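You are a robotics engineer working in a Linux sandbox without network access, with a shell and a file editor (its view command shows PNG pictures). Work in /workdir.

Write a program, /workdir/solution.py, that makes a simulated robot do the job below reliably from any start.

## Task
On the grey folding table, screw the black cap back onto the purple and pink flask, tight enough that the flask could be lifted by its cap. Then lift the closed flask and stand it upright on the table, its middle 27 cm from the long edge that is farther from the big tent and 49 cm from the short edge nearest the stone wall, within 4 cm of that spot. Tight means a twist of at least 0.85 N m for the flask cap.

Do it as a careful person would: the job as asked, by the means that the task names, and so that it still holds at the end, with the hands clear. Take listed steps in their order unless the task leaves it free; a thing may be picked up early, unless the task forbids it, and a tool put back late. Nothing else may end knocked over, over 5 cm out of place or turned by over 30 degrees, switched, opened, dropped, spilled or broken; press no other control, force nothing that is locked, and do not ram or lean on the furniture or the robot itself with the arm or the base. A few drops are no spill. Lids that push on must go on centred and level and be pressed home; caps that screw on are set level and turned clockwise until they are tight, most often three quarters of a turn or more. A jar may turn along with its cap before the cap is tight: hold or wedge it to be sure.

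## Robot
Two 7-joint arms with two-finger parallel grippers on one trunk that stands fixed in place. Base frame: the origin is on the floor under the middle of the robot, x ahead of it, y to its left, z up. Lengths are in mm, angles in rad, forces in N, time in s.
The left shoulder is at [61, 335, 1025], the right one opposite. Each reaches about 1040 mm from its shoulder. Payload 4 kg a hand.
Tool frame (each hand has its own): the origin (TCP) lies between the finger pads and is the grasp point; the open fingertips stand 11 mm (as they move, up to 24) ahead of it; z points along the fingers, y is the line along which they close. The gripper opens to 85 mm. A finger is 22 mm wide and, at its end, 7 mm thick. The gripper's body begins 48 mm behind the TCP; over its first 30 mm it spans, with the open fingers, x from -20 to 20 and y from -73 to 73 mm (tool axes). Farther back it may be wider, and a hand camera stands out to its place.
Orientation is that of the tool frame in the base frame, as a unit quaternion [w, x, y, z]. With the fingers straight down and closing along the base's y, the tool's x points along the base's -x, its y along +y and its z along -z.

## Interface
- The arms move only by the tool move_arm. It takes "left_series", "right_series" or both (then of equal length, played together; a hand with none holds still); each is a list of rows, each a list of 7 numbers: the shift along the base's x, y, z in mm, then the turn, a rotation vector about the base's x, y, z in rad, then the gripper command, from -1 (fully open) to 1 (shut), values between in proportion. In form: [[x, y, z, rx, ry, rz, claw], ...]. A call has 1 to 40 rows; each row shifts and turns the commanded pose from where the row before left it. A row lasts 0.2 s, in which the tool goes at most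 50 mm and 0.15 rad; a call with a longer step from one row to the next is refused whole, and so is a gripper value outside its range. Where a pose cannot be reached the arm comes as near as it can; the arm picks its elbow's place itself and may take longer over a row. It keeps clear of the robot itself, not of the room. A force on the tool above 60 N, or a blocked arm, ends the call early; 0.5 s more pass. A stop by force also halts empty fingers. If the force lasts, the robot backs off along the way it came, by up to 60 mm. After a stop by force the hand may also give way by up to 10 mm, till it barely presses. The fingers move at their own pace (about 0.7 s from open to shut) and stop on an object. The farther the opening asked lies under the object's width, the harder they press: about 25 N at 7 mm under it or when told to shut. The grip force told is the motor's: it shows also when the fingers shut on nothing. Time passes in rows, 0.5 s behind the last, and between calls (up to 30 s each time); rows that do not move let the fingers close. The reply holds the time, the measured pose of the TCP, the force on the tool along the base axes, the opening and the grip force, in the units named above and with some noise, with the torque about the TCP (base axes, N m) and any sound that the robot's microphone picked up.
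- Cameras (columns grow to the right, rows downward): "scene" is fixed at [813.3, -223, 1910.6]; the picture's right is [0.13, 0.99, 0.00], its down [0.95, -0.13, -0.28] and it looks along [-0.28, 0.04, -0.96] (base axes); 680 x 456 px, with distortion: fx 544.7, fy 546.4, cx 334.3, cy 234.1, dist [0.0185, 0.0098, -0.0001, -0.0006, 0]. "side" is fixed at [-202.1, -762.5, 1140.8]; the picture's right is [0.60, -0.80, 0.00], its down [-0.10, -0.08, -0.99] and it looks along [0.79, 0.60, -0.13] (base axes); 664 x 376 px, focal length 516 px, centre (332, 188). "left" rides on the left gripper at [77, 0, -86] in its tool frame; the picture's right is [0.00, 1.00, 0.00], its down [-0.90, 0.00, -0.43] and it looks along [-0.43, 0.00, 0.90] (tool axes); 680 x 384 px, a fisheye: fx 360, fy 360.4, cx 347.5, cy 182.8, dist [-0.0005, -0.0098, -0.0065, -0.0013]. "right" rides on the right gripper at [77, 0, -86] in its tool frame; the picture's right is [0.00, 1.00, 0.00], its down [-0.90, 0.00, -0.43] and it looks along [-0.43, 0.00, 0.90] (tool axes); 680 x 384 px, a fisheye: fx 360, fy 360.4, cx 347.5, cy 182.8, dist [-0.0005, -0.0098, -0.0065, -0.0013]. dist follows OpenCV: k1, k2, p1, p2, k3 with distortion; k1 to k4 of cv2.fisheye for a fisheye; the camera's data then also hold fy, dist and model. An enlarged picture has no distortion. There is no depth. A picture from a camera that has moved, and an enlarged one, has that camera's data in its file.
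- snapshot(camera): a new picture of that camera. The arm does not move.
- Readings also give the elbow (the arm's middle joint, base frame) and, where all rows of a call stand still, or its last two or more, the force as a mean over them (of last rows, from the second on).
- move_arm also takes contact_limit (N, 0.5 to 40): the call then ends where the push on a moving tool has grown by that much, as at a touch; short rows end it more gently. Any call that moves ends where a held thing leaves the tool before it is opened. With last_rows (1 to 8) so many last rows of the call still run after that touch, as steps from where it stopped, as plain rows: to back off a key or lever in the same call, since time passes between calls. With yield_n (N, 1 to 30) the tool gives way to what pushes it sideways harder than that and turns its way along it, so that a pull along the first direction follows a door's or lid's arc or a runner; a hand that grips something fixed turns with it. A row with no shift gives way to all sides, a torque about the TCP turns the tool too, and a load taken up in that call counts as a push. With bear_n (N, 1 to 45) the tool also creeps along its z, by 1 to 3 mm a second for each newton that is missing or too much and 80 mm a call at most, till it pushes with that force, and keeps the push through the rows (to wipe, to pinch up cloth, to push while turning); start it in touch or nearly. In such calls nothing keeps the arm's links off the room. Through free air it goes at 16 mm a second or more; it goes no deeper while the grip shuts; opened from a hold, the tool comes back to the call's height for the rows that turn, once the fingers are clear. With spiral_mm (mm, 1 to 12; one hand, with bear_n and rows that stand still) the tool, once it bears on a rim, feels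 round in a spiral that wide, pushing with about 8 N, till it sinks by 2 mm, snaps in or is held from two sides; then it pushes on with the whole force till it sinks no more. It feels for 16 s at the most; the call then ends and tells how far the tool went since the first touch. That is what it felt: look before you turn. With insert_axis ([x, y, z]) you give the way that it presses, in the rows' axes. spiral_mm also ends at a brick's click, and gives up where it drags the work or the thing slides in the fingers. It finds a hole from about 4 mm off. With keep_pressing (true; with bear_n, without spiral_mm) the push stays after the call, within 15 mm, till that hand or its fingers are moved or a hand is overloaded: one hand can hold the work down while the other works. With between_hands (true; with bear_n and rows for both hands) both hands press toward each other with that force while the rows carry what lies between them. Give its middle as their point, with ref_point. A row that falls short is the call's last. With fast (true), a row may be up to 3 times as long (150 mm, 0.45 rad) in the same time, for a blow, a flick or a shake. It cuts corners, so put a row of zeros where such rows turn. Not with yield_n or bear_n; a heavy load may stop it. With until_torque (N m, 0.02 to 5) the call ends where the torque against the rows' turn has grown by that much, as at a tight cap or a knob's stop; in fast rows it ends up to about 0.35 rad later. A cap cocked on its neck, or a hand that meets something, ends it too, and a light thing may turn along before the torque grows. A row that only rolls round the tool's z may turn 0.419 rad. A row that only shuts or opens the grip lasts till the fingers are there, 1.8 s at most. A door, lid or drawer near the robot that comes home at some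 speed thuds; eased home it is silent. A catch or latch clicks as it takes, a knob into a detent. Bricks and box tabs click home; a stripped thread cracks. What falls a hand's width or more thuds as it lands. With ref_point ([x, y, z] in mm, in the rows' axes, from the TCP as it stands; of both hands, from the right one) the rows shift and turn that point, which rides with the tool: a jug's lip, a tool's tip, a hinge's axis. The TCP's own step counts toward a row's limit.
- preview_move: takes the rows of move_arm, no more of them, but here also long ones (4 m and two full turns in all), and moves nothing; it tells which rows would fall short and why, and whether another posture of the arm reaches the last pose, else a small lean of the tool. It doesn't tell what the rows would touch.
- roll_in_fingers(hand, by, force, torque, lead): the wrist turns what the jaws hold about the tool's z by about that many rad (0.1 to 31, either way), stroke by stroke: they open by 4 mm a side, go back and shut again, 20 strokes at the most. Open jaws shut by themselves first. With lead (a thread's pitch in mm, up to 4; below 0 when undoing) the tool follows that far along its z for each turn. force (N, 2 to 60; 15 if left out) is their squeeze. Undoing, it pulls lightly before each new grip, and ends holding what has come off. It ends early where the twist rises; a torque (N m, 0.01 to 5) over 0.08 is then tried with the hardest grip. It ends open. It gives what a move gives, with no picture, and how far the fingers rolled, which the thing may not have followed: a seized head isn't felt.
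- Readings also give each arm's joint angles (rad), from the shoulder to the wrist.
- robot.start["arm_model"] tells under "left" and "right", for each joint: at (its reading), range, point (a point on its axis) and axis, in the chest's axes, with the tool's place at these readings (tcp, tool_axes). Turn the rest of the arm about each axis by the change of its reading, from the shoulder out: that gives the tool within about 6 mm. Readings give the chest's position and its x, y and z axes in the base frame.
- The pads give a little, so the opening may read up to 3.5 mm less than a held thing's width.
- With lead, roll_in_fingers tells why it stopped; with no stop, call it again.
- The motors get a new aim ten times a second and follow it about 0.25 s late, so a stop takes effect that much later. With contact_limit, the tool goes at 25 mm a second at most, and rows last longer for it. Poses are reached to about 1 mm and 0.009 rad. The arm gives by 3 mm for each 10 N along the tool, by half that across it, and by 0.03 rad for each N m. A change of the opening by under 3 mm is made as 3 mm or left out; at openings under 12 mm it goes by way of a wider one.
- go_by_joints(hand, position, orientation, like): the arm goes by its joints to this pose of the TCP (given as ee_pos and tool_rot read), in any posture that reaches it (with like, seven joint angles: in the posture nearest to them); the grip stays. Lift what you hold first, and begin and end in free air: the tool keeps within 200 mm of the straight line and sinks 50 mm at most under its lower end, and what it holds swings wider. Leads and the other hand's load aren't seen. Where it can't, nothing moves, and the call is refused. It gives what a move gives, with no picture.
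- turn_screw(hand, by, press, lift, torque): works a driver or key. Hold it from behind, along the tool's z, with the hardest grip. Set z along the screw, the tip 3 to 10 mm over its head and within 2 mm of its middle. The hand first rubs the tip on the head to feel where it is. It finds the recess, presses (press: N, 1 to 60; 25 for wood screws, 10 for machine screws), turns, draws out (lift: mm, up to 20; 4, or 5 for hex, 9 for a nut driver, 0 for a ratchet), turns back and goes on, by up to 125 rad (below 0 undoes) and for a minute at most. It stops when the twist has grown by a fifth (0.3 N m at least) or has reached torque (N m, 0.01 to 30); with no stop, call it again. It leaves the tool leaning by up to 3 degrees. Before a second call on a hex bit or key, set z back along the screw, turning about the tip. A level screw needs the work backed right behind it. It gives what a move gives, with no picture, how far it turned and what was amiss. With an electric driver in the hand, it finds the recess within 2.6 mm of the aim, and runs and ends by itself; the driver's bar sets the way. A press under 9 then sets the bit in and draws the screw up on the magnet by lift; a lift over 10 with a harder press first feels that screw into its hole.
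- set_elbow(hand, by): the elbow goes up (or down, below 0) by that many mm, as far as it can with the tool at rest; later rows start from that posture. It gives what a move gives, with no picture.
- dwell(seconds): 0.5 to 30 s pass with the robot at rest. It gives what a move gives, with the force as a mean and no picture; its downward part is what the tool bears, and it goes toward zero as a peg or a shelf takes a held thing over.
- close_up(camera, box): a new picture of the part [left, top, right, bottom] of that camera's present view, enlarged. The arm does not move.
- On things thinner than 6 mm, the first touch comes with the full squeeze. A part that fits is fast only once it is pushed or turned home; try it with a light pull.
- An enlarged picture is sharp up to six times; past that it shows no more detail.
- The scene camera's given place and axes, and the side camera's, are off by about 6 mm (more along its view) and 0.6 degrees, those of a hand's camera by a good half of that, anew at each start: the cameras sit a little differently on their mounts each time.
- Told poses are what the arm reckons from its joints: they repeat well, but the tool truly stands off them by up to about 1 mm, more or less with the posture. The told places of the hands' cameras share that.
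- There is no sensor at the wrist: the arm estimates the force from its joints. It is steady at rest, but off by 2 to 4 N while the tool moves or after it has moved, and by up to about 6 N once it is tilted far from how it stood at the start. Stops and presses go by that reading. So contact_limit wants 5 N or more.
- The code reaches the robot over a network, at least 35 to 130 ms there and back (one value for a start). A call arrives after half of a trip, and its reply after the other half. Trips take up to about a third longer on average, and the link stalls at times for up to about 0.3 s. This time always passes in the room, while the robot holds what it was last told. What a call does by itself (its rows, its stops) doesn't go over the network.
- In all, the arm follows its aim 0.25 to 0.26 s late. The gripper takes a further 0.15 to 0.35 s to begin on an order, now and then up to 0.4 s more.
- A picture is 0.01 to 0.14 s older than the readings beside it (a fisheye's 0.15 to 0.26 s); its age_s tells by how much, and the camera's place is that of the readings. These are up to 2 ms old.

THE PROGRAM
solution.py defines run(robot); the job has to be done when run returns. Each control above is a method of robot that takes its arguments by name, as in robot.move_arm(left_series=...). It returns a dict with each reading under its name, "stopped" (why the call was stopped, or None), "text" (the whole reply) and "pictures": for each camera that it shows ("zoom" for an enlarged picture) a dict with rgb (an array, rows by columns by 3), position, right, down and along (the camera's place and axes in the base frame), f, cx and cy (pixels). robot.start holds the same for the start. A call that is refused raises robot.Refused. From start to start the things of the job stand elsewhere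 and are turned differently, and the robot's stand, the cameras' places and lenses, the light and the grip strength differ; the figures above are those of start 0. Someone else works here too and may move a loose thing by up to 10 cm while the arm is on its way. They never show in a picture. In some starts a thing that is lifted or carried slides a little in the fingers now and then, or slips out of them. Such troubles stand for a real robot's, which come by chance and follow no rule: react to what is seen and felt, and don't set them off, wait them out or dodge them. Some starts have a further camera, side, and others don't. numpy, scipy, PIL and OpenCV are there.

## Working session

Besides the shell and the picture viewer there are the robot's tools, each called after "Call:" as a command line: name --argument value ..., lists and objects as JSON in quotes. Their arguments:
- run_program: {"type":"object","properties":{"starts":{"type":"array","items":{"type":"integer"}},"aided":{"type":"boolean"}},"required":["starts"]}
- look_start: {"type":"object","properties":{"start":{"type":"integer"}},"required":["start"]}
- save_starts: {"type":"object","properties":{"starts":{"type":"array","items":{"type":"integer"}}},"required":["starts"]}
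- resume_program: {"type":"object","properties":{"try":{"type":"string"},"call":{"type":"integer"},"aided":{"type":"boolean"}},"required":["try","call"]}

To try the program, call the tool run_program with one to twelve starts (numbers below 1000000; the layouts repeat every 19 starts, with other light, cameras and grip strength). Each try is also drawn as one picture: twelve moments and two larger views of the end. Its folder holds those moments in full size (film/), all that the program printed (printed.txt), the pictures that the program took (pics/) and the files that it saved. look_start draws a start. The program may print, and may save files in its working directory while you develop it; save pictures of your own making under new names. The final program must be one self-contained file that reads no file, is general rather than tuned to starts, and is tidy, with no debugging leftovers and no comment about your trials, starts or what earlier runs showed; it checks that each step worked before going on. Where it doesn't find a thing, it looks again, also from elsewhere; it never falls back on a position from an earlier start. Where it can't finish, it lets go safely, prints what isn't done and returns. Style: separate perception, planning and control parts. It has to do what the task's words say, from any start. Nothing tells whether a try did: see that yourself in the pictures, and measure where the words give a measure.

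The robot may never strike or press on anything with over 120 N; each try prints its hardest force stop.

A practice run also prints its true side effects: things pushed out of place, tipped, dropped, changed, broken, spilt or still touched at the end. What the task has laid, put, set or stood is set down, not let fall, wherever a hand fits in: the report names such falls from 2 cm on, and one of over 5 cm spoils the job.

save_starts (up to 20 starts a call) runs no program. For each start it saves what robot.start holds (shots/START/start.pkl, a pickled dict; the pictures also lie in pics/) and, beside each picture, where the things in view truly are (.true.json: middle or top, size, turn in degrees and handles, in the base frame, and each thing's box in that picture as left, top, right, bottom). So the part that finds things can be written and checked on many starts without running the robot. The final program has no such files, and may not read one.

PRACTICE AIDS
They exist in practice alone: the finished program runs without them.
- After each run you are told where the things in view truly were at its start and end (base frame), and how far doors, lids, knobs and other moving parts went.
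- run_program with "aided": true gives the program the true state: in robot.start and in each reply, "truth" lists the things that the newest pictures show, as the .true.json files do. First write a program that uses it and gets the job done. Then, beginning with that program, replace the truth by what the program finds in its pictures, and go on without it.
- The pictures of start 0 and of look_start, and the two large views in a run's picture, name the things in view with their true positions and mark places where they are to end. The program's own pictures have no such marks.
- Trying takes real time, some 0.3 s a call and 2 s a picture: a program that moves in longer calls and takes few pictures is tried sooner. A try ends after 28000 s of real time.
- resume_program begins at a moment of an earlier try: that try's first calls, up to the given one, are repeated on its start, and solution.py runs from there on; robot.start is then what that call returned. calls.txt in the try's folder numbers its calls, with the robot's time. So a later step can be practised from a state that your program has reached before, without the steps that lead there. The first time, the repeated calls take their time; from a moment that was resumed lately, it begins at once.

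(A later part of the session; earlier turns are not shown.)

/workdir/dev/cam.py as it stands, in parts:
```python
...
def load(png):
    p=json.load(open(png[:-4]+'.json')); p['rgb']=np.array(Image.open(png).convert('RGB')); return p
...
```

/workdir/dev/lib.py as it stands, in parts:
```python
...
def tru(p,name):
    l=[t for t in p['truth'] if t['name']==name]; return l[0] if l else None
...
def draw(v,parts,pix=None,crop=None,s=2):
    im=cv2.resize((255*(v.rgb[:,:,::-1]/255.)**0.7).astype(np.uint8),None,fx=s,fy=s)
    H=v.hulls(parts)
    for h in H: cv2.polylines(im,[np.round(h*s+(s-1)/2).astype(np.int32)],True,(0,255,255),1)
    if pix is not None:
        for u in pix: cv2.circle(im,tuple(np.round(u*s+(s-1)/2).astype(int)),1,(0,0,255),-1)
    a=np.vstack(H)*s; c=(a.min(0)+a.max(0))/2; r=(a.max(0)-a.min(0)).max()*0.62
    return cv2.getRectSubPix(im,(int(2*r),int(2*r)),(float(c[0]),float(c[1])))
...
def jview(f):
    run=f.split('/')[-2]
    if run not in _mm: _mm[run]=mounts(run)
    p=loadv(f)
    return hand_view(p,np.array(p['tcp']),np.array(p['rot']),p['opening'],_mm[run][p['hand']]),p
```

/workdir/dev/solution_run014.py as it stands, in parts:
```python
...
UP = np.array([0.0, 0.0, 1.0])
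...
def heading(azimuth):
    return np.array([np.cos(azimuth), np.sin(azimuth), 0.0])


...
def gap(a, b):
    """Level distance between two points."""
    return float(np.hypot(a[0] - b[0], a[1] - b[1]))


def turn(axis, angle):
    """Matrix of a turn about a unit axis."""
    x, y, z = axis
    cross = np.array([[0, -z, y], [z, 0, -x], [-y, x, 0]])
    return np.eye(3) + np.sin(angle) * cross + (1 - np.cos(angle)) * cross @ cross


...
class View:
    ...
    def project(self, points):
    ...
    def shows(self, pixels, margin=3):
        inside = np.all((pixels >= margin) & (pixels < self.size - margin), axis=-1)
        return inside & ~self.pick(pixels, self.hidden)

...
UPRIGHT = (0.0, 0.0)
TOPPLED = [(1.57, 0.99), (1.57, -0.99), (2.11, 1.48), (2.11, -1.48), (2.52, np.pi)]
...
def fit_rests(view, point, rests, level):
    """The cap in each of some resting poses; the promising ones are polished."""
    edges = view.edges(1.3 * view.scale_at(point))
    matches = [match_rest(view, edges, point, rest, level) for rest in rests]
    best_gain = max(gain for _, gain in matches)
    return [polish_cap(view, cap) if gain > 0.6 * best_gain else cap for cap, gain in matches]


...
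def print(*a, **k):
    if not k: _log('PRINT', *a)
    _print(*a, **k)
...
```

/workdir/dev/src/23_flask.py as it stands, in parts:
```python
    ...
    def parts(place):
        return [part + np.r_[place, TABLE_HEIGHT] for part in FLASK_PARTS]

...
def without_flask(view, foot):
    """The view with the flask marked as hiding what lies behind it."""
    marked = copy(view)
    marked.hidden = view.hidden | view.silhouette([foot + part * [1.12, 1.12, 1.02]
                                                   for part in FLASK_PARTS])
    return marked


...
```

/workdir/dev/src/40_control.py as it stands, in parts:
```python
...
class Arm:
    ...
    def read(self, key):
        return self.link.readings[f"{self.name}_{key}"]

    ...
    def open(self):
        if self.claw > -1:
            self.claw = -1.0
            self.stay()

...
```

```bash
cd /workdir/runs; grep -n "forced drop" -B5 -A8 016_start44/log.txt | cut -c1-300; echo; grep -n "forced drop" -A60 016_start34/log.txt | cut -c1-330
```

```text
67-#63 t=110.4 move_arm l [680.  300.3 743.8  -0.    0. ] F [-0.8, 0.2, 1.4] Mz -0.01 op 49.7 q7 -0.164  [([651.0, 101.0, 829.0], -32.0, 0), ([670.0, 299.0, 747.0], 179.0, 0)]
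68-#64 t=112.9 move_arm l [680.1 277.  941.2  -0.   -0. ] F [-0.5, -0.5, 0.8] Mz -0.19 op 49.7 q7 -0.176  [([651.0, 101.0, 829.0], -32.0, 0), ([669.0, 276.0, 943.0], 179.0, 6)]
69-#65 t=114.6 move_arm l [679.5  277.4  941.3    0.05  -0.3 ] F [-1.0, 0.6, 0.8] Mz -0.08 op 49.7 q7 -0.072  [([651.0, 101.0, 829.0], -32.0, 0), ([669.0, 277.0, 945.0], 178.0, 23)] left hand out of reach, approached as far as the arm can: row 5 (row 5: joint 6 at its end (1 is at the shoulder); sho
70-#66 t=116.0 move_arm l [679.5  277.4  941.     0.05  -0.3 ] F [-1.1, 0.4, 1.0] Mz -0.12 op 85.1 q7 -0.072  [([651.0, 101.0, 829.0], -32.0, 0), ([630.0, 226.0, 740.0], 165.0, 90)] heard: thud
71-#67 t=118.1 move_arm l [679.3  277.3  941.5    0.01   0.13] F [-0.6, -0.6, 1.0] Mz -0.09 op 85.1 q7 -0.354  [([651.0, 101.0, 829.0], -32.0, 0), ([630.0, 226.0, 740.0], 165.0, 90)]
72:PRINT Setback: forced drop.
73-PRINT Setback: move_arm was refused: row 1 steps farther than a row can; nothing moved.
74-PRINT Setback: move_arm was refused: row 1 steps farther than a row can; nothing moved.
75-#68 t=123.0 move_arm r [ 559.7  -380.9  1119.9     0.5     1.01] F [-1.4, 2.5, -7.5] Mz -0.32 op 72.9 q7 -0.01  [([562.0, -380.0, 1128.0], -51.0, 26), ([630.0, 226.0, 740.0], 165.0, 90)]
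76-PRINT Setback: move_arm was refused: row 1 steps farther than a row can; nothing moved.
77-PRINT Setback: move_arm was refused: row 1 steps farther than a row can; nothing moved.
78-PRINT Setback: move_arm was refused: row 1 steps farther than a row can; nothing moved.
79-#69 t=125.4 move_arm r [ 600.2  -420.   1100.6     0.      0.79] F [-2.0, 0.7, -7.3] Mz -0.1 op 72.9 q7 -0.489  [([605.0, -421.0, 1108.0], -81.0, 38), ([630.0, 226.0, 740.0], 165.0, 90)]
80-PRINT Setback: move_arm was refused: row 1 steps farther than a row can; nothing moved.

74:PRINT Setback: forced drop.
75-#71 t=120.3 move_arm l [ 570.3   371.1  1090.9     0.1     0.65] F [-1.1, -1.4, 0.6] Mz 0.18 op 85.1 q7 -0.019  [([647.0, 103.0, 829.0], 78.0, 0), ([644.0, 319.0, 735.0], -169.0, 145)]
76-#72 t=121.7 go_by_joints l [ 569.8   370.3  1089.9     0.1     0.65] F [-1.2, -0.9, 0.8] Mz 0.17 op 85.1 q7 -0.051  [([647.0, 103.0, 829.0], 78.0, 0), ([644.0, 319.0, 735.0], -169.0, 145)]
77-#73 t=123.1 move_arm r [649.2  100.   817.6    0.9    1.47] F [5.0, 1.1, -0.8] Mz 0.39 op 85.1 q7 0.459  [([647.0, 103.0, 828.0], 78.0, 0), ([644.0, 319.0, 735.0], -169.0, 145)]
78-#74 t=128.6 move_arm r [ 558.8 -380.1 1120.3    0.5    1. ] F [5.1, 0.2, -0.6] Mz 0.17 op 85.1 q7 -0.133  [([647.0, 103.0, 828.0], 78.0, 0), ([644.0, 319.0, 735.0], -169.0, 145)]
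79-#75 t=134.1 go_by_joints r [ 559.6 -380.  1120.     0.5    1. ] F [6.2, 0.3, -0.7] Mz 0.32 op 85.1 q7 -1.333  [([647.0, 103.0, 828.0], 78.0, 0), ([644.0, 319.0, 735.0], -169.0, 145)]
80-#77 snapshot right  [([647.0, 103.0, 828.0], 78.0, 0), ([644.0, 319.0, 735.0], -169.0, 145)]
81-#78 snapshot left  [([647.0, 103.0, 828.0], 78.0, 0), ([644.0, 319.0, 735.0], -169.0, 145)]
82-   > survey Table(corner=array([477.18, 684.81, 720.  ]), yaw=0.010000000000000342) (543.385503180289, 786.1960862988306) (array([651.56, 104.1 , 720.  ]), False) [1.   0.9  0.92] 0.45535714285714285
83-#79 close_up left [336, 134, 448, 246] [([647.0, 103.0, 828.0], 78.0, 0), ([644.0, 319.0, 735.0], -169.0, 145)]
84-#80 close_up right [67, 92, 128, 153] [([647.0, 103.0, 828.0], 78.0, 0), ([644.0, 319.0, 735.0], -169.0, 145)]
85-   > search [672. 320. 735.] [3.67] Cap(middle=array([663.48, 322.04, 743.09]), yaw=-2.957525096478959, tilt=2.52, roll=3.141592653589793, support=0.7289504575945407) [[0.53, 0.0, 0.0, 0.0, 0.0, 0.73]]
86-#81 preview left every row is in reach
87-#82 preview left every row is in reach
88-#83 t=143.8 move_arm l [ 597.3   310.5  1039.5    -2.96   -0.51] F [-1.7, -1.1, 0.6] Mz 0.21 op 85.1 q7 2.45  [([647.0, 103.0, 828.0], 78.0, 0), ([644.0, 319.0, 735.0], -169.0, 145)]
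89-#85 snapshot right  [([647.0, 103.0, 828.0], 78.0, 0), ([644.0, 319.0, 735.0], -169.0, 145)]
90-#86 t=147.1 move_arm l [597.   310.   866.5   -2.96  -0.49] F [-1.4, -1.3, 0.9] Mz 0.32 op 85.1 q7 1.913  [([647.0, 103.0, 828.0], 78.0, 0), ([644.0, 319.0, 735.0], -169.0, 145)]
91-#88 close_up left [235, 27, 461, 253] [([647.0, 103.0, 828.0], 78.0, 0), ([644.0, 319.0, 735.0], -169.0, 145)]
92-   > cap None [[0.39, 0.17, 0.0, 0.0, 0.0, 0.46]]
93-PRINT Setback: the cap isn't where it was.
94-#89 t=156.7 move_arm l [ 570.4   371.2  1090.2     0.1     0.65] F [-2.1, -0.2, 0.3] Mz 0.11 op 85.1 q7 -0.056  [([647.0, 103.0, 828.0], 78.0, 0), ([644.0, 319.0, 735.0], -169.0, 145)]
95-#90 t=157.6 go_by_joints l [ 570.    370.2  1089.6     0.1     0.65] F [-1.9, 0.1, 0.5] Mz 0.11 op 85.1 q7 -0.059  [([647.0, 103.0, 828.0], 78.0, 0), ([644.0, 319.0, 735.0], -169.0, 145)]
96-#91 t=160.2 move_arm l [ 600.5   119.   1100.3     0.      0.85] F [-1.2, -0.4, 1.7] Mz 0.05 op 85.1 q7 -1.281  [([647.0, 103.0, 828.0], 78.0, 0), ([644.0, 319.0, 735.0], -169.0, 145)]
97-#93 snapshot right  [([647.0, 103.0, 828.0], 78.0, 0), ([644.0, 319.0, 735.0], -169.0, 145)]
98-#94 snapshot left  [([647.0, 103.0, 828.0], 78.0, 0), ([644.0, 319.0, 735.0], -169.0, 145)]
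99-   > survey Table(corner=array([477.18, 684.81, 720.  ]), yaw=0.010000000000000342) (543.385503180289, 786.1960862988306) (array([651.41, 104.43, 720.  ]), False) [1.   0.9  0.92] 0.49547511312217196
100-#95 t=164.4 move_arm r [ 601.5 -240.5 1099.8    0.2    0.7] F [4.0, -1.6, -0.2] Mz 0.19 op 85.1 q7 -2.986  [([647.0, 103.0, 828.0], 78.0, 0), ([644.0, 319.0, 735.0], -169.0, 145)]
101-#96 t=166.8 move_arm l [ 590.   320.7 1079.9   -0.     0.7] F [-1.7, -1.1, 2.0] Mz 0.21 op 85.1 q7 -0.112  [([647.0, 103.0, 828.0], 78.0, 0), ([644.0, 319.0, 735.0], -169.0, 145)]
102-#98 snapshot right  [([647.0, 103.0, 828.0], 78.0, 0), ([644.0, 319.0, 735.0], -169.0, 145)]
103-#99 snapshot left  [([647.0, 103.0, 828.0], 78.0, 0), ([644.0, 319.0, 735.0], -169.0, 145)]
104-   > survey Table(corner=array([477.18, 684.81, 720.  ]), yaw=0.010000000000000342) (543.385503180289, 786.1960862988306) (array([650.56, 105.09, 720.  ]), False) [1.   0.87 0.9 ] 0.41135573580533025
105-#100 close_up left [286, 153, 401, 269] [([647.0, 103.0, 828.0], 78.0, 0), ([644.0, 319.0, 735.0], -169.0, 145)]
106-#101 close_up right [19, 115, 92, 187] [([647.0, 103.0, 828.0], 78.0, 0), ([644.0, 319.0, 735.0], -169.0, 145)]
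107-   > search [676. 324. 735.] [3.75] Cap(middle=array([663.42, 321.73, 743.09]), yaw=-2.9512258344047546, tilt=2.52, roll=3.141592653589793, support=0.7019185555667662) [[0.53, 0.0, 0.0, 0.0, 0.0, 0.7]]
108-#102 preview left every row is in reach
109-#103 t=172.5 move_arm r [ 559.3 -379.8 1120.2    0.5    1. ] F [4.7, 0.7, -0.3] Mz 0.11 op 85.1 q7 -1.332  [([647.0, 103.0, 828.0], 78.0, 0), ([644.0, 319.0, 735.0], -169.0, 145)]
110-#104 preview left every row is in reach
111-#105 t=178.7 move_arm l [ 597.6   309.2  1041.6    -2.95   -0.5 ] F [-1.5, -0.7, 0.8] Mz 0.23 op 85.1 q7 2.349  [([647.0, 103.0, 828.0], 78.0, 0), ([644.0, 319.0, 735.0], -169.0, 145)]
112-#107 snapshot right  [([647.0, 103.0, 828.0], 78.0, 0), ([644.0, 319.0, 735.0], -169.0, 145)]
113-#108 t=182.0 move_arm l [596.5  309.1  866.2   -2.95  -0.5 ] F [-1.2, -0.3, 1.3] Mz 0.07 op 85.1 q7 1.738  [([647.0, 103.0, 828.0], 78.0, 0), ([644.0, 319.0, 735.0], -169.0, 145)]
114-#110 close_up left [234, 27, 460, 253] [([647.0, 103.0, 828.0], 78.0, 0), ([644.0, 319.0, 735.0], -169.0, 145)]
115-   > cap None [[0.33, 0.18, 0.0, 0.0, 0.0, 0.43]]
116-PRINT Setback: the cap isn't where it was.
117-#111 t=191.7 move_arm l [ 570.1   370.1  1090.7     0.1     0.65] F [-2.2, -0.5, 0.9] Mz 0.12 op 85.1 q7 -0.082  [([647.0, 103.0, 828.0], 78.0, 0), ([644.0, 319.0, 735.0], -169.0, 145)]
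118-#112 t=192.9 go_by_joints l [ 570.3   370.2  1090.4     0.1     0.65] F [-0.9, -1.3, 0.6] Mz 0.34 op 85.1 q7 -0.056  [([647.0, 103.0, 828.0], 78.0, 0), ([644.0, 319.0, 735.0], -169.0, 145)]
119-#113 t=195.6 move_arm l [ 599.2   119.3  1100.      0.      0.85] F [-0.9, 0.1, 1.4] Mz 0.11 op 85.1 q7 -1.285  [([647.0, 103.0, 828.0], 78.0, 0), ([644.0, 319.0, 735.0], -169.0, 145)]
120-#115 snapshot right  [([647.0, 103.0, 828.0], 78.0, 0), ([644.0, 319.0, 735.0], -169.0, 145)]
121-#116 snapshot left  [([647.0, 103.0, 828.0], 78.0, 0), ([644.0, 319.0, 735.0], -169.0, 145)]
122-   > survey Table(corner=array([477.18, 684.81, 720.  ]), yaw=0.010000000000000342) (543.385503180289, 786.1960862988306) (array([652.05, 106.05, 720.  ]), False) [1.   0.9  0.93] 0.4663677130044843
123-#117 t=199.6 move_arm r [ 600.8 -240.  1100.     0.2    0.7] F [3.8, -1.8, 1.7] Mz 0.21 op 85.1 q7 -2.944  [([647.0, 103.0, 828.0], 78.0, 0), ([644.0, 319.0, 735.0], -169.0, 145)]
124-#118 t=201.9 move_arm l [ 590.7  319.9 1079.5   -0.     0.7] F [-2.3, -0.7, 0.7] Mz 0.22 op 85.1 q7 -0.131  [([647.0, 103.0, 828.0], 78.0, 0), ([644.0, 319.0, 735.0], -169.0, 145)]
125-#120 snapshot right  [([647.0, 103.0, 828.0], 78.0, 0), ([644.0, 319.0, 735.0], -169.0, 145)]
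126-#121 snapshot left  [([647.0, 103.0, 828.0], 78.0, 0), ([644.0, 319.0, 735.0], -169.0, 145)]
127-   > survey Table(corner=array([477.18, 684.81, 720.  ]), yaw=0.010000000000000342) (543.385503180289, 786.1960862988306) (array([650.39, 104.72, 720.  ]), False) [1.   0.88 0.9 ] 0.42923433874709976
128-#122 close_up left [287, 153, 403, 269] [([647.0, 103.0, 828.0], 78.0, 0), ([644.0, 319.0, 735.0], -169.0, 145)]
129-#123 close_up right [21, 116, 94, 188] [([647.0, 103.0, 828.0], 78.0, 0), ([644.0, 319.0, 735.0], -169.0, 145)]
130-   > search [676. 324. 735.] [3.81] Cap(middle=array([663.54, 321.68, 743.09]), yaw=-2.9516393841183324, tilt=2.52, roll=3.141592653589793, support=0.6997795227528207) [[0.53, 0.0, 0.0, 0.0, 0.0, 0.7]]
131-#124 preview left every row is in reach
132-#125 t=207.9 move_arm r [ 559.  -380.6 1120.4    0.5    1. ] F [4.9, 1.3, 0.6] Mz 0.1 op 85.1 q7 -1.316  [([647.0, 103.0, 828.0], 78.0, 0), ([644.0, 319.0, 735.0], -169.0, 145)]
133-#126 preview left every row is in reach
134-#127 t=214.1 move_arm l [ 595.8   309.6  1040.1    -2.94   -0.5 ] F [-2.0, -1.5, 0.8] Mz 0.14 op 85.1 q7 2.328  [([647.0, 103.0, 828.0], 78.0, 0), ([644.0, 319.0, 735.0], -169.0, 145)]
```

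```bash
cd /workdir/runs; for s in 33 34 37 38 39; do grep "> cap None" -B1 016_start$s/log.txt | head -2 | cut -c1-200; done; cd ../dev; cat lib.py; python - <<'E'
import cv2,numpy as np,re
ims=[]
for s in (33,34,37,38,39):
    L=open(f'/workdir/runs/016_start{s}/log.txt').read().split('\n')
    i=[k for k,l in enumerate(L) if '> cap None' in l][0]
    n=int(L[i-1].split()[0][1:]); h=L[i-1].split()[2]
    im=cv2.imread(f'/workdir/runs/016_start{s}/v{n:03d}_{h}.png'); ims.append(cv2.resize(im,(400,400)))
    print(s,n,h)
cv2.imwrite('o.png',np.vstack([np.hstack(ims[:3]),np.hstack(ims[3:]+[ims[0]*0])]))
E
```

```text
#127 close_up left [233, 27, 459, 253] [([684.0, -275.0, 828.0], 105.0, 0), ([646.0, 177.0, 735.0], 177.0, 145)]
   > cap None [[0.34, 0.0, 0.0, 0.0, 0.0, 0.5]]
#88 close_up left [235, 27, 461, 253] [([647.0, 103.0, 828.0], 78.0, 0), ([644.0, 319.0, 735.0], -169.0, 145)]
   > cap None [[0.39, 0.17, 0.0, 0.0, 0.0, 0.46]]
#88 close_up left [235, 27, 460, 253] [([651.0, 103.0, 828.0], -1.0, 0), ([641.0, 312.0, 735.0], -177.0, 145)]
   > cap None [[0.33, 0.28, 0.0, 0.0, 0.24, 0.35]]
#162 close_up left [234, 27, 461, 253] [([650.0, 101.0, 828.0], 122.0, 0), ([665.0, 290.0, 735.0], -147.0, 145)]
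   > cap None [[0.36, 0.3, 0.31, 0.28, 0.26, 0.33]]
#110 close_up left [234, 27, 460, 253] [([652.0, 100.0, 828.0], -138.0, 0), ([609.0, 331.0, 735.0], -113.0, 145)]
   > cap None [[0.36, 0.0, 0.25, 0.27, 0.28, 0.46]]
import glob,json,sys,numpy as np,cv2,pickle,os
DEBUG={}
for f in sorted(glob.glob('/workdir/dev/src/[0123]*.py')): exec(compile(open(f).read(),f,'exec'))
np.set_printoptions(precision=2,suppress=True,linewidth=170)
def loadv(png):
    p=json.load(open(png[:-4]+'.json')); p['rgb']=cv2.imread(png)[:,:,::-1].copy(); return p
def pics(run,tag): return sorted(glob.glob(f'/workdir/runs/{run}/v*_{tag}.png'))
def tru(p,name):
    l=[t for t in p['truth'] if t['name']==name]; return l[0] if l else None
RUNS=[f'011_start{s}' for s in (1,2,3,5,6,7,9,11,13,14,17,18)]
_m={}
def mount_of(run,hand):
    if (run,hand) not in _m:
        p=loadv(pics(run,hand[0]+'cal')[0]); _m[run,hand]=measure_mount(View(p),np.array(p['tcp']),np.array(p['rot']),p['opening'])
    return _m[run,hand]
def cview(f):
    p=loadv(f); run=f.split('/')[-2]
    return hand_view(p,np.array(p['tcp']),np.array(p['rot']),p['opening'],mount_of(run,p['hand'])),p
def draw(v,parts,pix=None,crop=None,s=2):
    im=cv2.resize((255*(v.rgb[:,:,::-1]/255.)**0.7).astype(np.uint8),None,fx=s,fy=s)
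    H=v.hulls(parts)
    for h in H: cv2.polylines(im,[np.round(h*s+(s-1)/2).astype(np.int32)],True,(0,255,255),1)
    if pix is not None:
        for u in pix: cv2.circle(im,tuple(np.round(u*s+(s-1)/2).astype(int)),1,(0,0,255),-1)
    a=np.vstack(H)*s; c=(a.min(0)+a.max(0))/2; r=(a.max(0)-a.min(0)).max()*0.62
    return cv2.getRectSubPix(im,(int(2*r),int(2*r)),(float(c[0]),float(c[1])))
def mounts(run):
    out={}
    for hand in ('left','right'):
        for f in sorted(glob.glob(f'/workdir/runs/{run}/v*_{hand}.png'))[1:]:
            p=loadv(f)
            if p.get('model')!='fisheye':
                m=measure_mount(View(p),np.array(p['tcp']),np.array(p['rot']),p['opening'])
                out[hand]=m if m is not None else np.zeros(4); break
    return out
_mm={}
def jview(f):
    run=f.split('/')[-2]
    if run not in _mm: _mm[run]=mounts(run)
    p=loadv(f)
    return hand_view(p,np.array(p['tcp']),np.array(p['rot']),p['opening'],_mm[run][p['hand']]),p
33 127 left
34 88 left
37 88 left
38 162 left
39 110 left
```

View /workdir/dev/o.png

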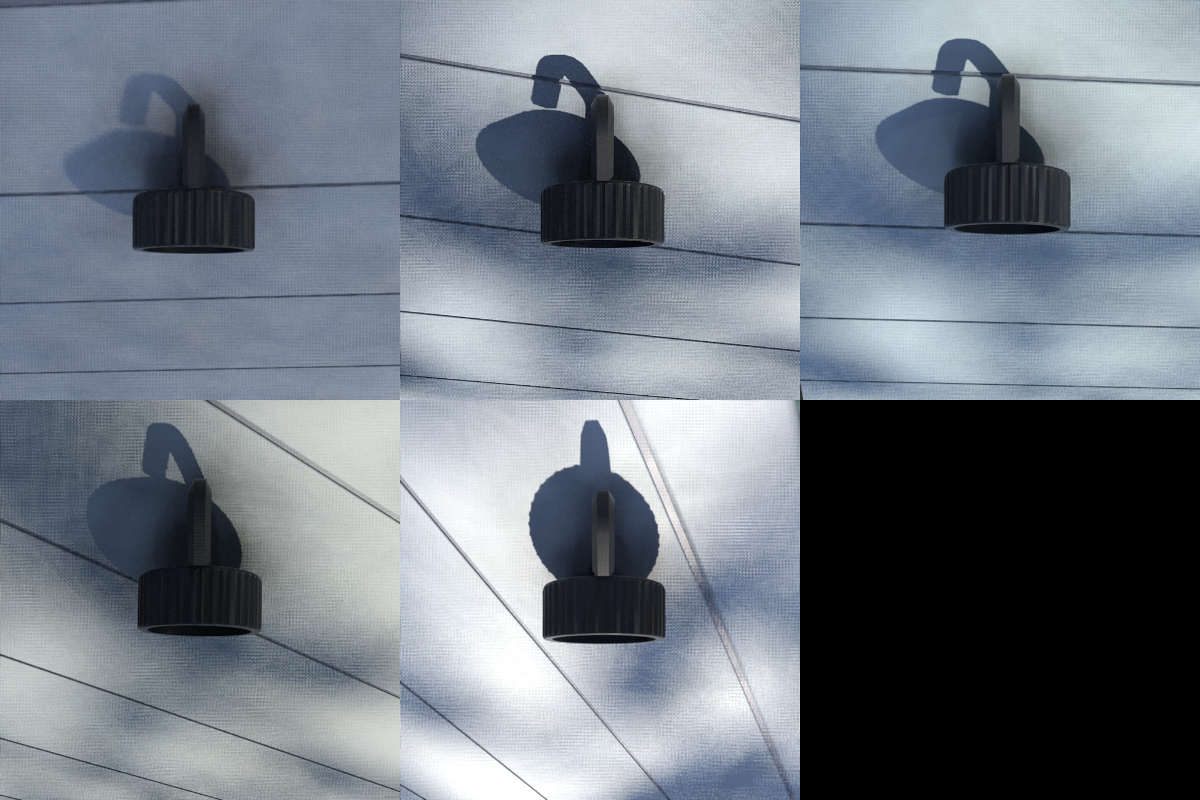

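```bash
cd /workdir/dev; cat > t15.py <<'E'
from lib import *
ims=[]
for s,n in ((33,127),(34,88),(37,88),(38,162),(39,110)):
    v,p=jview(f'/workdir/runs/016_start{s}/v{n:03d}_left.png')
    t=tru(p,'flask cap'); print({k:t[k] for k in t if k not in ('name','box')})
    L=open(f'/workdir/runs/016_start{s}/log.txt').read().split(f'#{n} close_up')[0]
    import re
    m=re.findall(r'Cap\(middle=array\((.*?)\), yaw=(.*?),',L)[-1]; mid=np.array(eval(m[0]))
    caps=fit_rests(v,mid,[TOPPLED[-1]],720.)
    c=caps[0]; print(mid,m[1],c)
    ims.append(cv2.resize(draw(v,c.parts()),(500,500)))
cv2.imwrite('o.png',np.vstack([np.hstack(ims[:3]),np.hstack(ims[3:]+[ims[0]*0])]))
E
python t15.py
```

```text
{'centre': [646.0, 177.0, 735.0], 'size': [69.0, 50.0, 55.0], 'yaw': 177.0, 'tilt': 145, 'foot_top_z': [693.0, 778.0]}
[659.35 179.29 743.09] -3.189070728213169 Cap(middle=array([663.42, 177.06, 743.09]), yaw=np.float64(-3.1878902298282816), tilt=2.52, roll=3.141592653589793, support=0.49503291482938266)
{'centre': [644.0, 319.0, 735.0], 'size': [69.0, 50.0, 55.0], 'yaw': -169.0, 'tilt': 145, 'foot_top_z': [693.0, 778.0]}
[663.48 322.04 743.09] -2.957525096478959 Cap(middle=array([660.51, 321.37, 743.09]), yaw=np.float64(-2.9161261866797794), tilt=2.52, roll=3.141592653589793, support=0.4552968544438318)
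{'centre': [641.0, 312.0, 735.0], 'size': [69.0, 50.0, 55.0], 'yaw': -177.0, 'tilt': 145, 'foot_top_z': [693.0, 778.0]}
[659.97 313.34 743.09] -3.094639323028947 Cap(middle=array([660.35, 309.47, 743.09]), yaw=np.float64(-3.135743477680273), tilt=2.52, roll=3.141592653589793, support=0.34569864110087833)
{'centre': [665.0, 290.0, 735.0], 'size': [69.0, 50.0, 55.0], 'yaw': -147.0, 'tilt': 145, 'foot_top_z': [693.0, 778.0]}
[679.39 300.2  743.09] -2.578599804772221 Cap(middle=array([687.81, 289.25, 743.09]), yaw=np.float64(-2.797027626918865), tilt=2.52, roll=3.141592653589793, support=0.3328754654340541)
{'centre': [609.0, 331.0, 735.0], 'size': [69.0, 50.0, 55.0], 'yaw': -113.0, 'tilt': 145, 'foot_top_z': [693.0, 778.0]}
[615.96 348.   743.09] -1.9884200637890477 Cap(middle=array([616.32, 347.6 , 743.09]), yaw=np.float64(-1.9326779135263439), tilt=2.52, roll=3.141592653589793, support=0.4635169261447226)
```

View /workdir/dev/o.png

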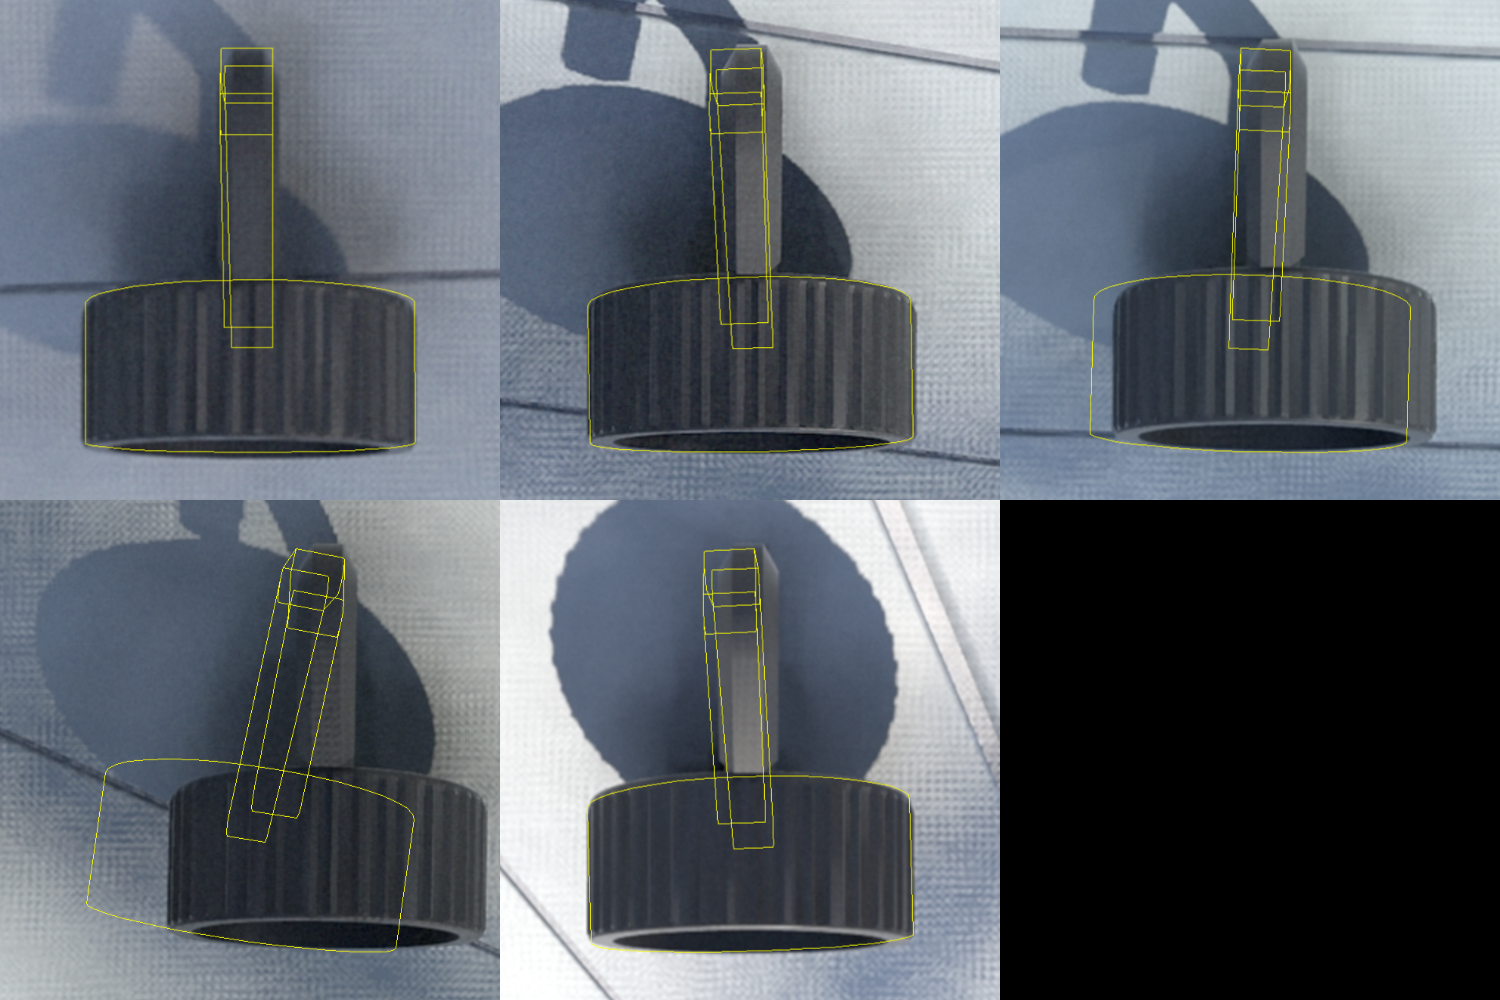

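```bash
cd /workdir/dev; nproc; cat > t16.py <<'E'
from lib import *
import re
from multiprocessing import Pool
cv2.setNumThreads(1)
def items(pats):
    out=[]
    for pat in pats:
      for run in sorted(glob.glob(f'/workdir/runs/{pat}')):
        if not os.path.exists(run+'/log.txt'): continue
        L=open(run+'/log.txt').read().split('\n'); seen=set()
        for i,l in enumerate(L):
            if l.startswith(('   > cap ','   > search')):
                for j in ((i-1,i-2) if 'search' in l else (i-1,)):
                    w=L[j].split()
                    if len(w)>2 and w[1]=='close_up':
                        f=f'{run}/v{int(w[0][1:]):03d}_{w[2]}.png'; p=json.load(open(f[:-4]+'.json')); t=tru(p,'flask cap')
                        if not t: continue
                        key=(tuple(np.round(np.array(p['tcp'])/25)),tuple(np.round(np.array(t['centre'])/8)))
                        if key in seen: continue
                        seen.add(key); out.append(f)
    return out
RESTS=(UPRIGHT,*TOPPLED)
def centre(c): return c.middle+turn(UP,c.yaw)@turn((0,1,0),c.tilt)@turn(UP,c.roll)@[9.5,0,17]
def one(a):
    f,k=a
    v,p=jview(f); t=tru(p,'flask cap'); fl=tru(p,'drinking flask')
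    if k:
        rgb=cv2.GaussianBlur(v.rgb.astype(np.float32),(0,0),1.2)
        v.value=v.value+k*np.maximum(rgb[...,2]-rgb[...,0],0)
    if fl: v=without_flask(v,np.r_[fl['centre'][:2],720.])
    pt=np.r_[t['centre'][:2],735.]+np.random.default_rng(len(f)).normal(0,3,3)*[1,1,0]
    pt[:2]-= (9.5 if t['tilt']<30 else 17)*heading(np.radians(t['yaw']))[:2]*(t['tilt']<30 or t['tilt']>135)
    if not v.shows(v.project(pt)): return None
    caps=fit_rests(v,pt,RESTS,720.)
    good=[abs(np.degrees(c.tilt)-t['tilt'])<12 and gap(centre(c),t['centre'])<8 for c in caps]
    sg=max([c.support for c,g in zip(caps,good) if g],default=0); sb=max([c.support for c,g in zip(caps,good) if not g],default=0)
    e=min([gap(centre(c),t['centre']) for c,g in zip(caps,good) if g],default=np.nan)
    return f,t['tilt'],np.linalg.norm(v.position-pt),sg,sb,e
if __name__=='__main__':
    F=items(sys.argv[1].split(','))
    for k in map(float,sys.argv[2:]):
        with Pool(os.cpu_count()) as P: R=[r for r in P.map(one,[(f,k) for f in F],4) if r]
        pickle.dump(R,open(f'r16_{k}.pkl','wb'))
        A=np.array([r[1:] for r in R])
        for name,sel in (('up near',(A[:,0]<30)&(A[:,1]<330)),('up far',(A[:,0]<30)&(A[:,1]>=330)),('top near',(A[:,0]>=30)&(A[:,1]<330)),('top far',(A[:,0]>=30)&(A[:,1]>=330))):
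            a=A[sel]; print(k,name,len(a),'good pct',np.percentile(a[:,2],[0,5,25,50]),'bad',np.percentile(a[:,3],[50,95,100]),'wrong',np.sum((a[:,3]>a[:,2])&(a[:,3]>0.55)),'miss',np.sum(a[:,2]<0.55),'err',np.nanpercentile(a[:,4],[50,95]))
E
time python t16.py '016_*,014_*' 0 1.5
```

```text
2
0.0 up near 114 good pct [0.65 0.67 0.69 0.7 ] bad [0.39 0.5  0.51] wrong 0 miss 0 err [0.77 1.97]
0.0 up far 102 good pct [0.   0.   0.68 0.7 ] bad [0.   0.66 0.69] wrong 7 miss 7 err [2.33 6.68]
0.0 top near 17 good pct [0.   0.   0.46 0.66] bad [0.   0.39 0.4 ] wrong 0 miss 7 err [1.34 3.25]
0.0 top far 30 good pct [0.46 0.5  0.59 0.66] bad [0.52 0.61 0.74] wrong 2 miss 5 err [2.18 5.78]
1.5 up near 114 good pct [0.64 0.66 0.69 0.7 ] bad [0.19 0.48 0.5 ] wrong 0 miss 0 err [0.78 1.93]
1.5 up far 102 good pct [0.   0.   0.67 0.7 ] bad [0.   0.67 0.75] wrong 7 miss 7 err [2.35 6.57]
1.5 top near 17 good pct [0.46 0.47 0.56 0.69] bad [0.   0.41 0.51] wrong 0 miss 4 err [0.98 1.85]
1.5 top far 30 good pct [0.51 0.53 0.59 0.69] bad [0.53 0.63 0.72] wrong 2 miss 3 err [2.06 5.75]
real	6m49.521s
user	13m22.501s
sys	0m5.798s
```

```bash
cd /workdir/dev; cat > t17.py <<'E'
from t16 import *
R0={r[0]:r for r in pickle.load(open('r16_0.0.pkl','rb'))}; R1=pickle.load(open('r16_1.5.pkl','rb'))
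sel=[r for r in R1 if r[3]<0.6 or r[4]>r[3]-0.03]
with Pool(2) as P: R3=P.map(one,[(r[0],3.0) for r in sel])
for r,q in zip(sel,R3): print(r[0][14:],r[1],int(r[2]),np.array(R0[r[0]][3:]),np.array(r[3:]),np.array(q[3:]))
E
time python t17.py
```

```text
016_start33/v127_left.png 145 246 [0.5  0.34 1.02] [0.56 0.36 0.94] [0.56 0.37 0.98]
016_start33/v136_right.png 145 634 [0.64 0.66 1.46] [0.65 0.66 1.49] [0.66 0.66 1.51]
016_start34/v035_left.png 0 487 [0.56 0.   2.33] [0.55 0.   2.35] [0.69 0.39 1.82]
016_start34/v088_left.png 145 245 [0.43 0.39 1.5 ] [0.48 0.39 1.77] [0.49 0.33 1.81]
016_start34/v187_right.png 145 744 [0.58 0.47 6.04] [0.59 0.46 6.01] [0.59 0.45 5.96]
016_start35/v106_right.png 0 801 [0.   0.58  nan] [0.   0.58  nan] [0.   0.58  nan]
016_start37/v088_left.png 145 241 [0.   0.33 3.13] [0.46 0.34 0.25] [0.52 0.35 0.65]
016_start37/v187_right.png 145 736 [0.56 0.   3.56] [0.58 0.   0.69] [0.58 0.   0.79]
016_start38/v092_left.png 145 485 [0.55 0.   2.04] [0.56 0.   1.96] [0.57 0.   1.94]
016_start38/v129_left.png 145 246 [0.55 0.   0.88] [0.56 0.   0.9 ] [0.58 0.   0.94]
016_start38/v133_left.png 145 184 [0.56 0.   0.44] [0.59 0.   0.5 ] [0.6  0.   0.52]
016_start38/v162_left.png 145 243 [0.   0.36  nan] [0.48 0.36 2.17] [0.5  0.36 1.77]
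016_start39/v102_right.png 145 894 [0.46 0.39 6.82] [0.51 0.39 6.38] [0.53 0.38 6.3 ]
016_start39/v110_left.png 145 245 [0.46 0.36 1.1 ] [0.52 0.35 0.18] [0.58 0.35 0.08]
016_start39/v127_right.png 145 755 [0.51 0.   5.46] [0.54 0.   5.43] [0.56 0.   5.5 ]
016_start39/v217_right.png 145 756 [0.5  0.36 4.62] [0.56 0.   4.65] [0.6  0.   4.83]
016_start40/v036_right.png 0 862 [0.   0.69  nan] [0.   0.68  nan] [0.   0.67  nan]
016_start41/v010_left.png 0 528 [0.   0.61  nan] [0.   0.62  nan] [0.   0.61  nan]
016_start42/v130_left.png 90 484 [0.57 0.53 1.85] [0.6  0.56 1.96] [0.61 0.58 2.01]
014_start20/v058_right.png 0 863 [0.   0.64  nan] [0.   0.75  nan] [0.   0.74  nan]
014_start24/v033_right.png 0 865 [0.   0.67  nan] [0.   0.68  nan] [0.   0.68  nan]
014_start28/v033_right.png 0 865 [0.   0.66  nan] [0.   0.68  nan] [0.   0.69  nan]
014_start29/v010_left.png 0 530 [0.   0.62  nan] [0.   0.62  nan] [0.   0.63  nan]
014_start31/v081_right.png 90 797 [0.59 0.74 2.98] [0.58 0.72 3.08] [0.58 0.7  3.23]
014_start31/v080_left.png 90 499 [0.51 0.   1.84] [0.52 0.   1.86] [0.53 0.   1.86]
real	0m21.758s
user	0m41.646s
sys	0m0.390s
```

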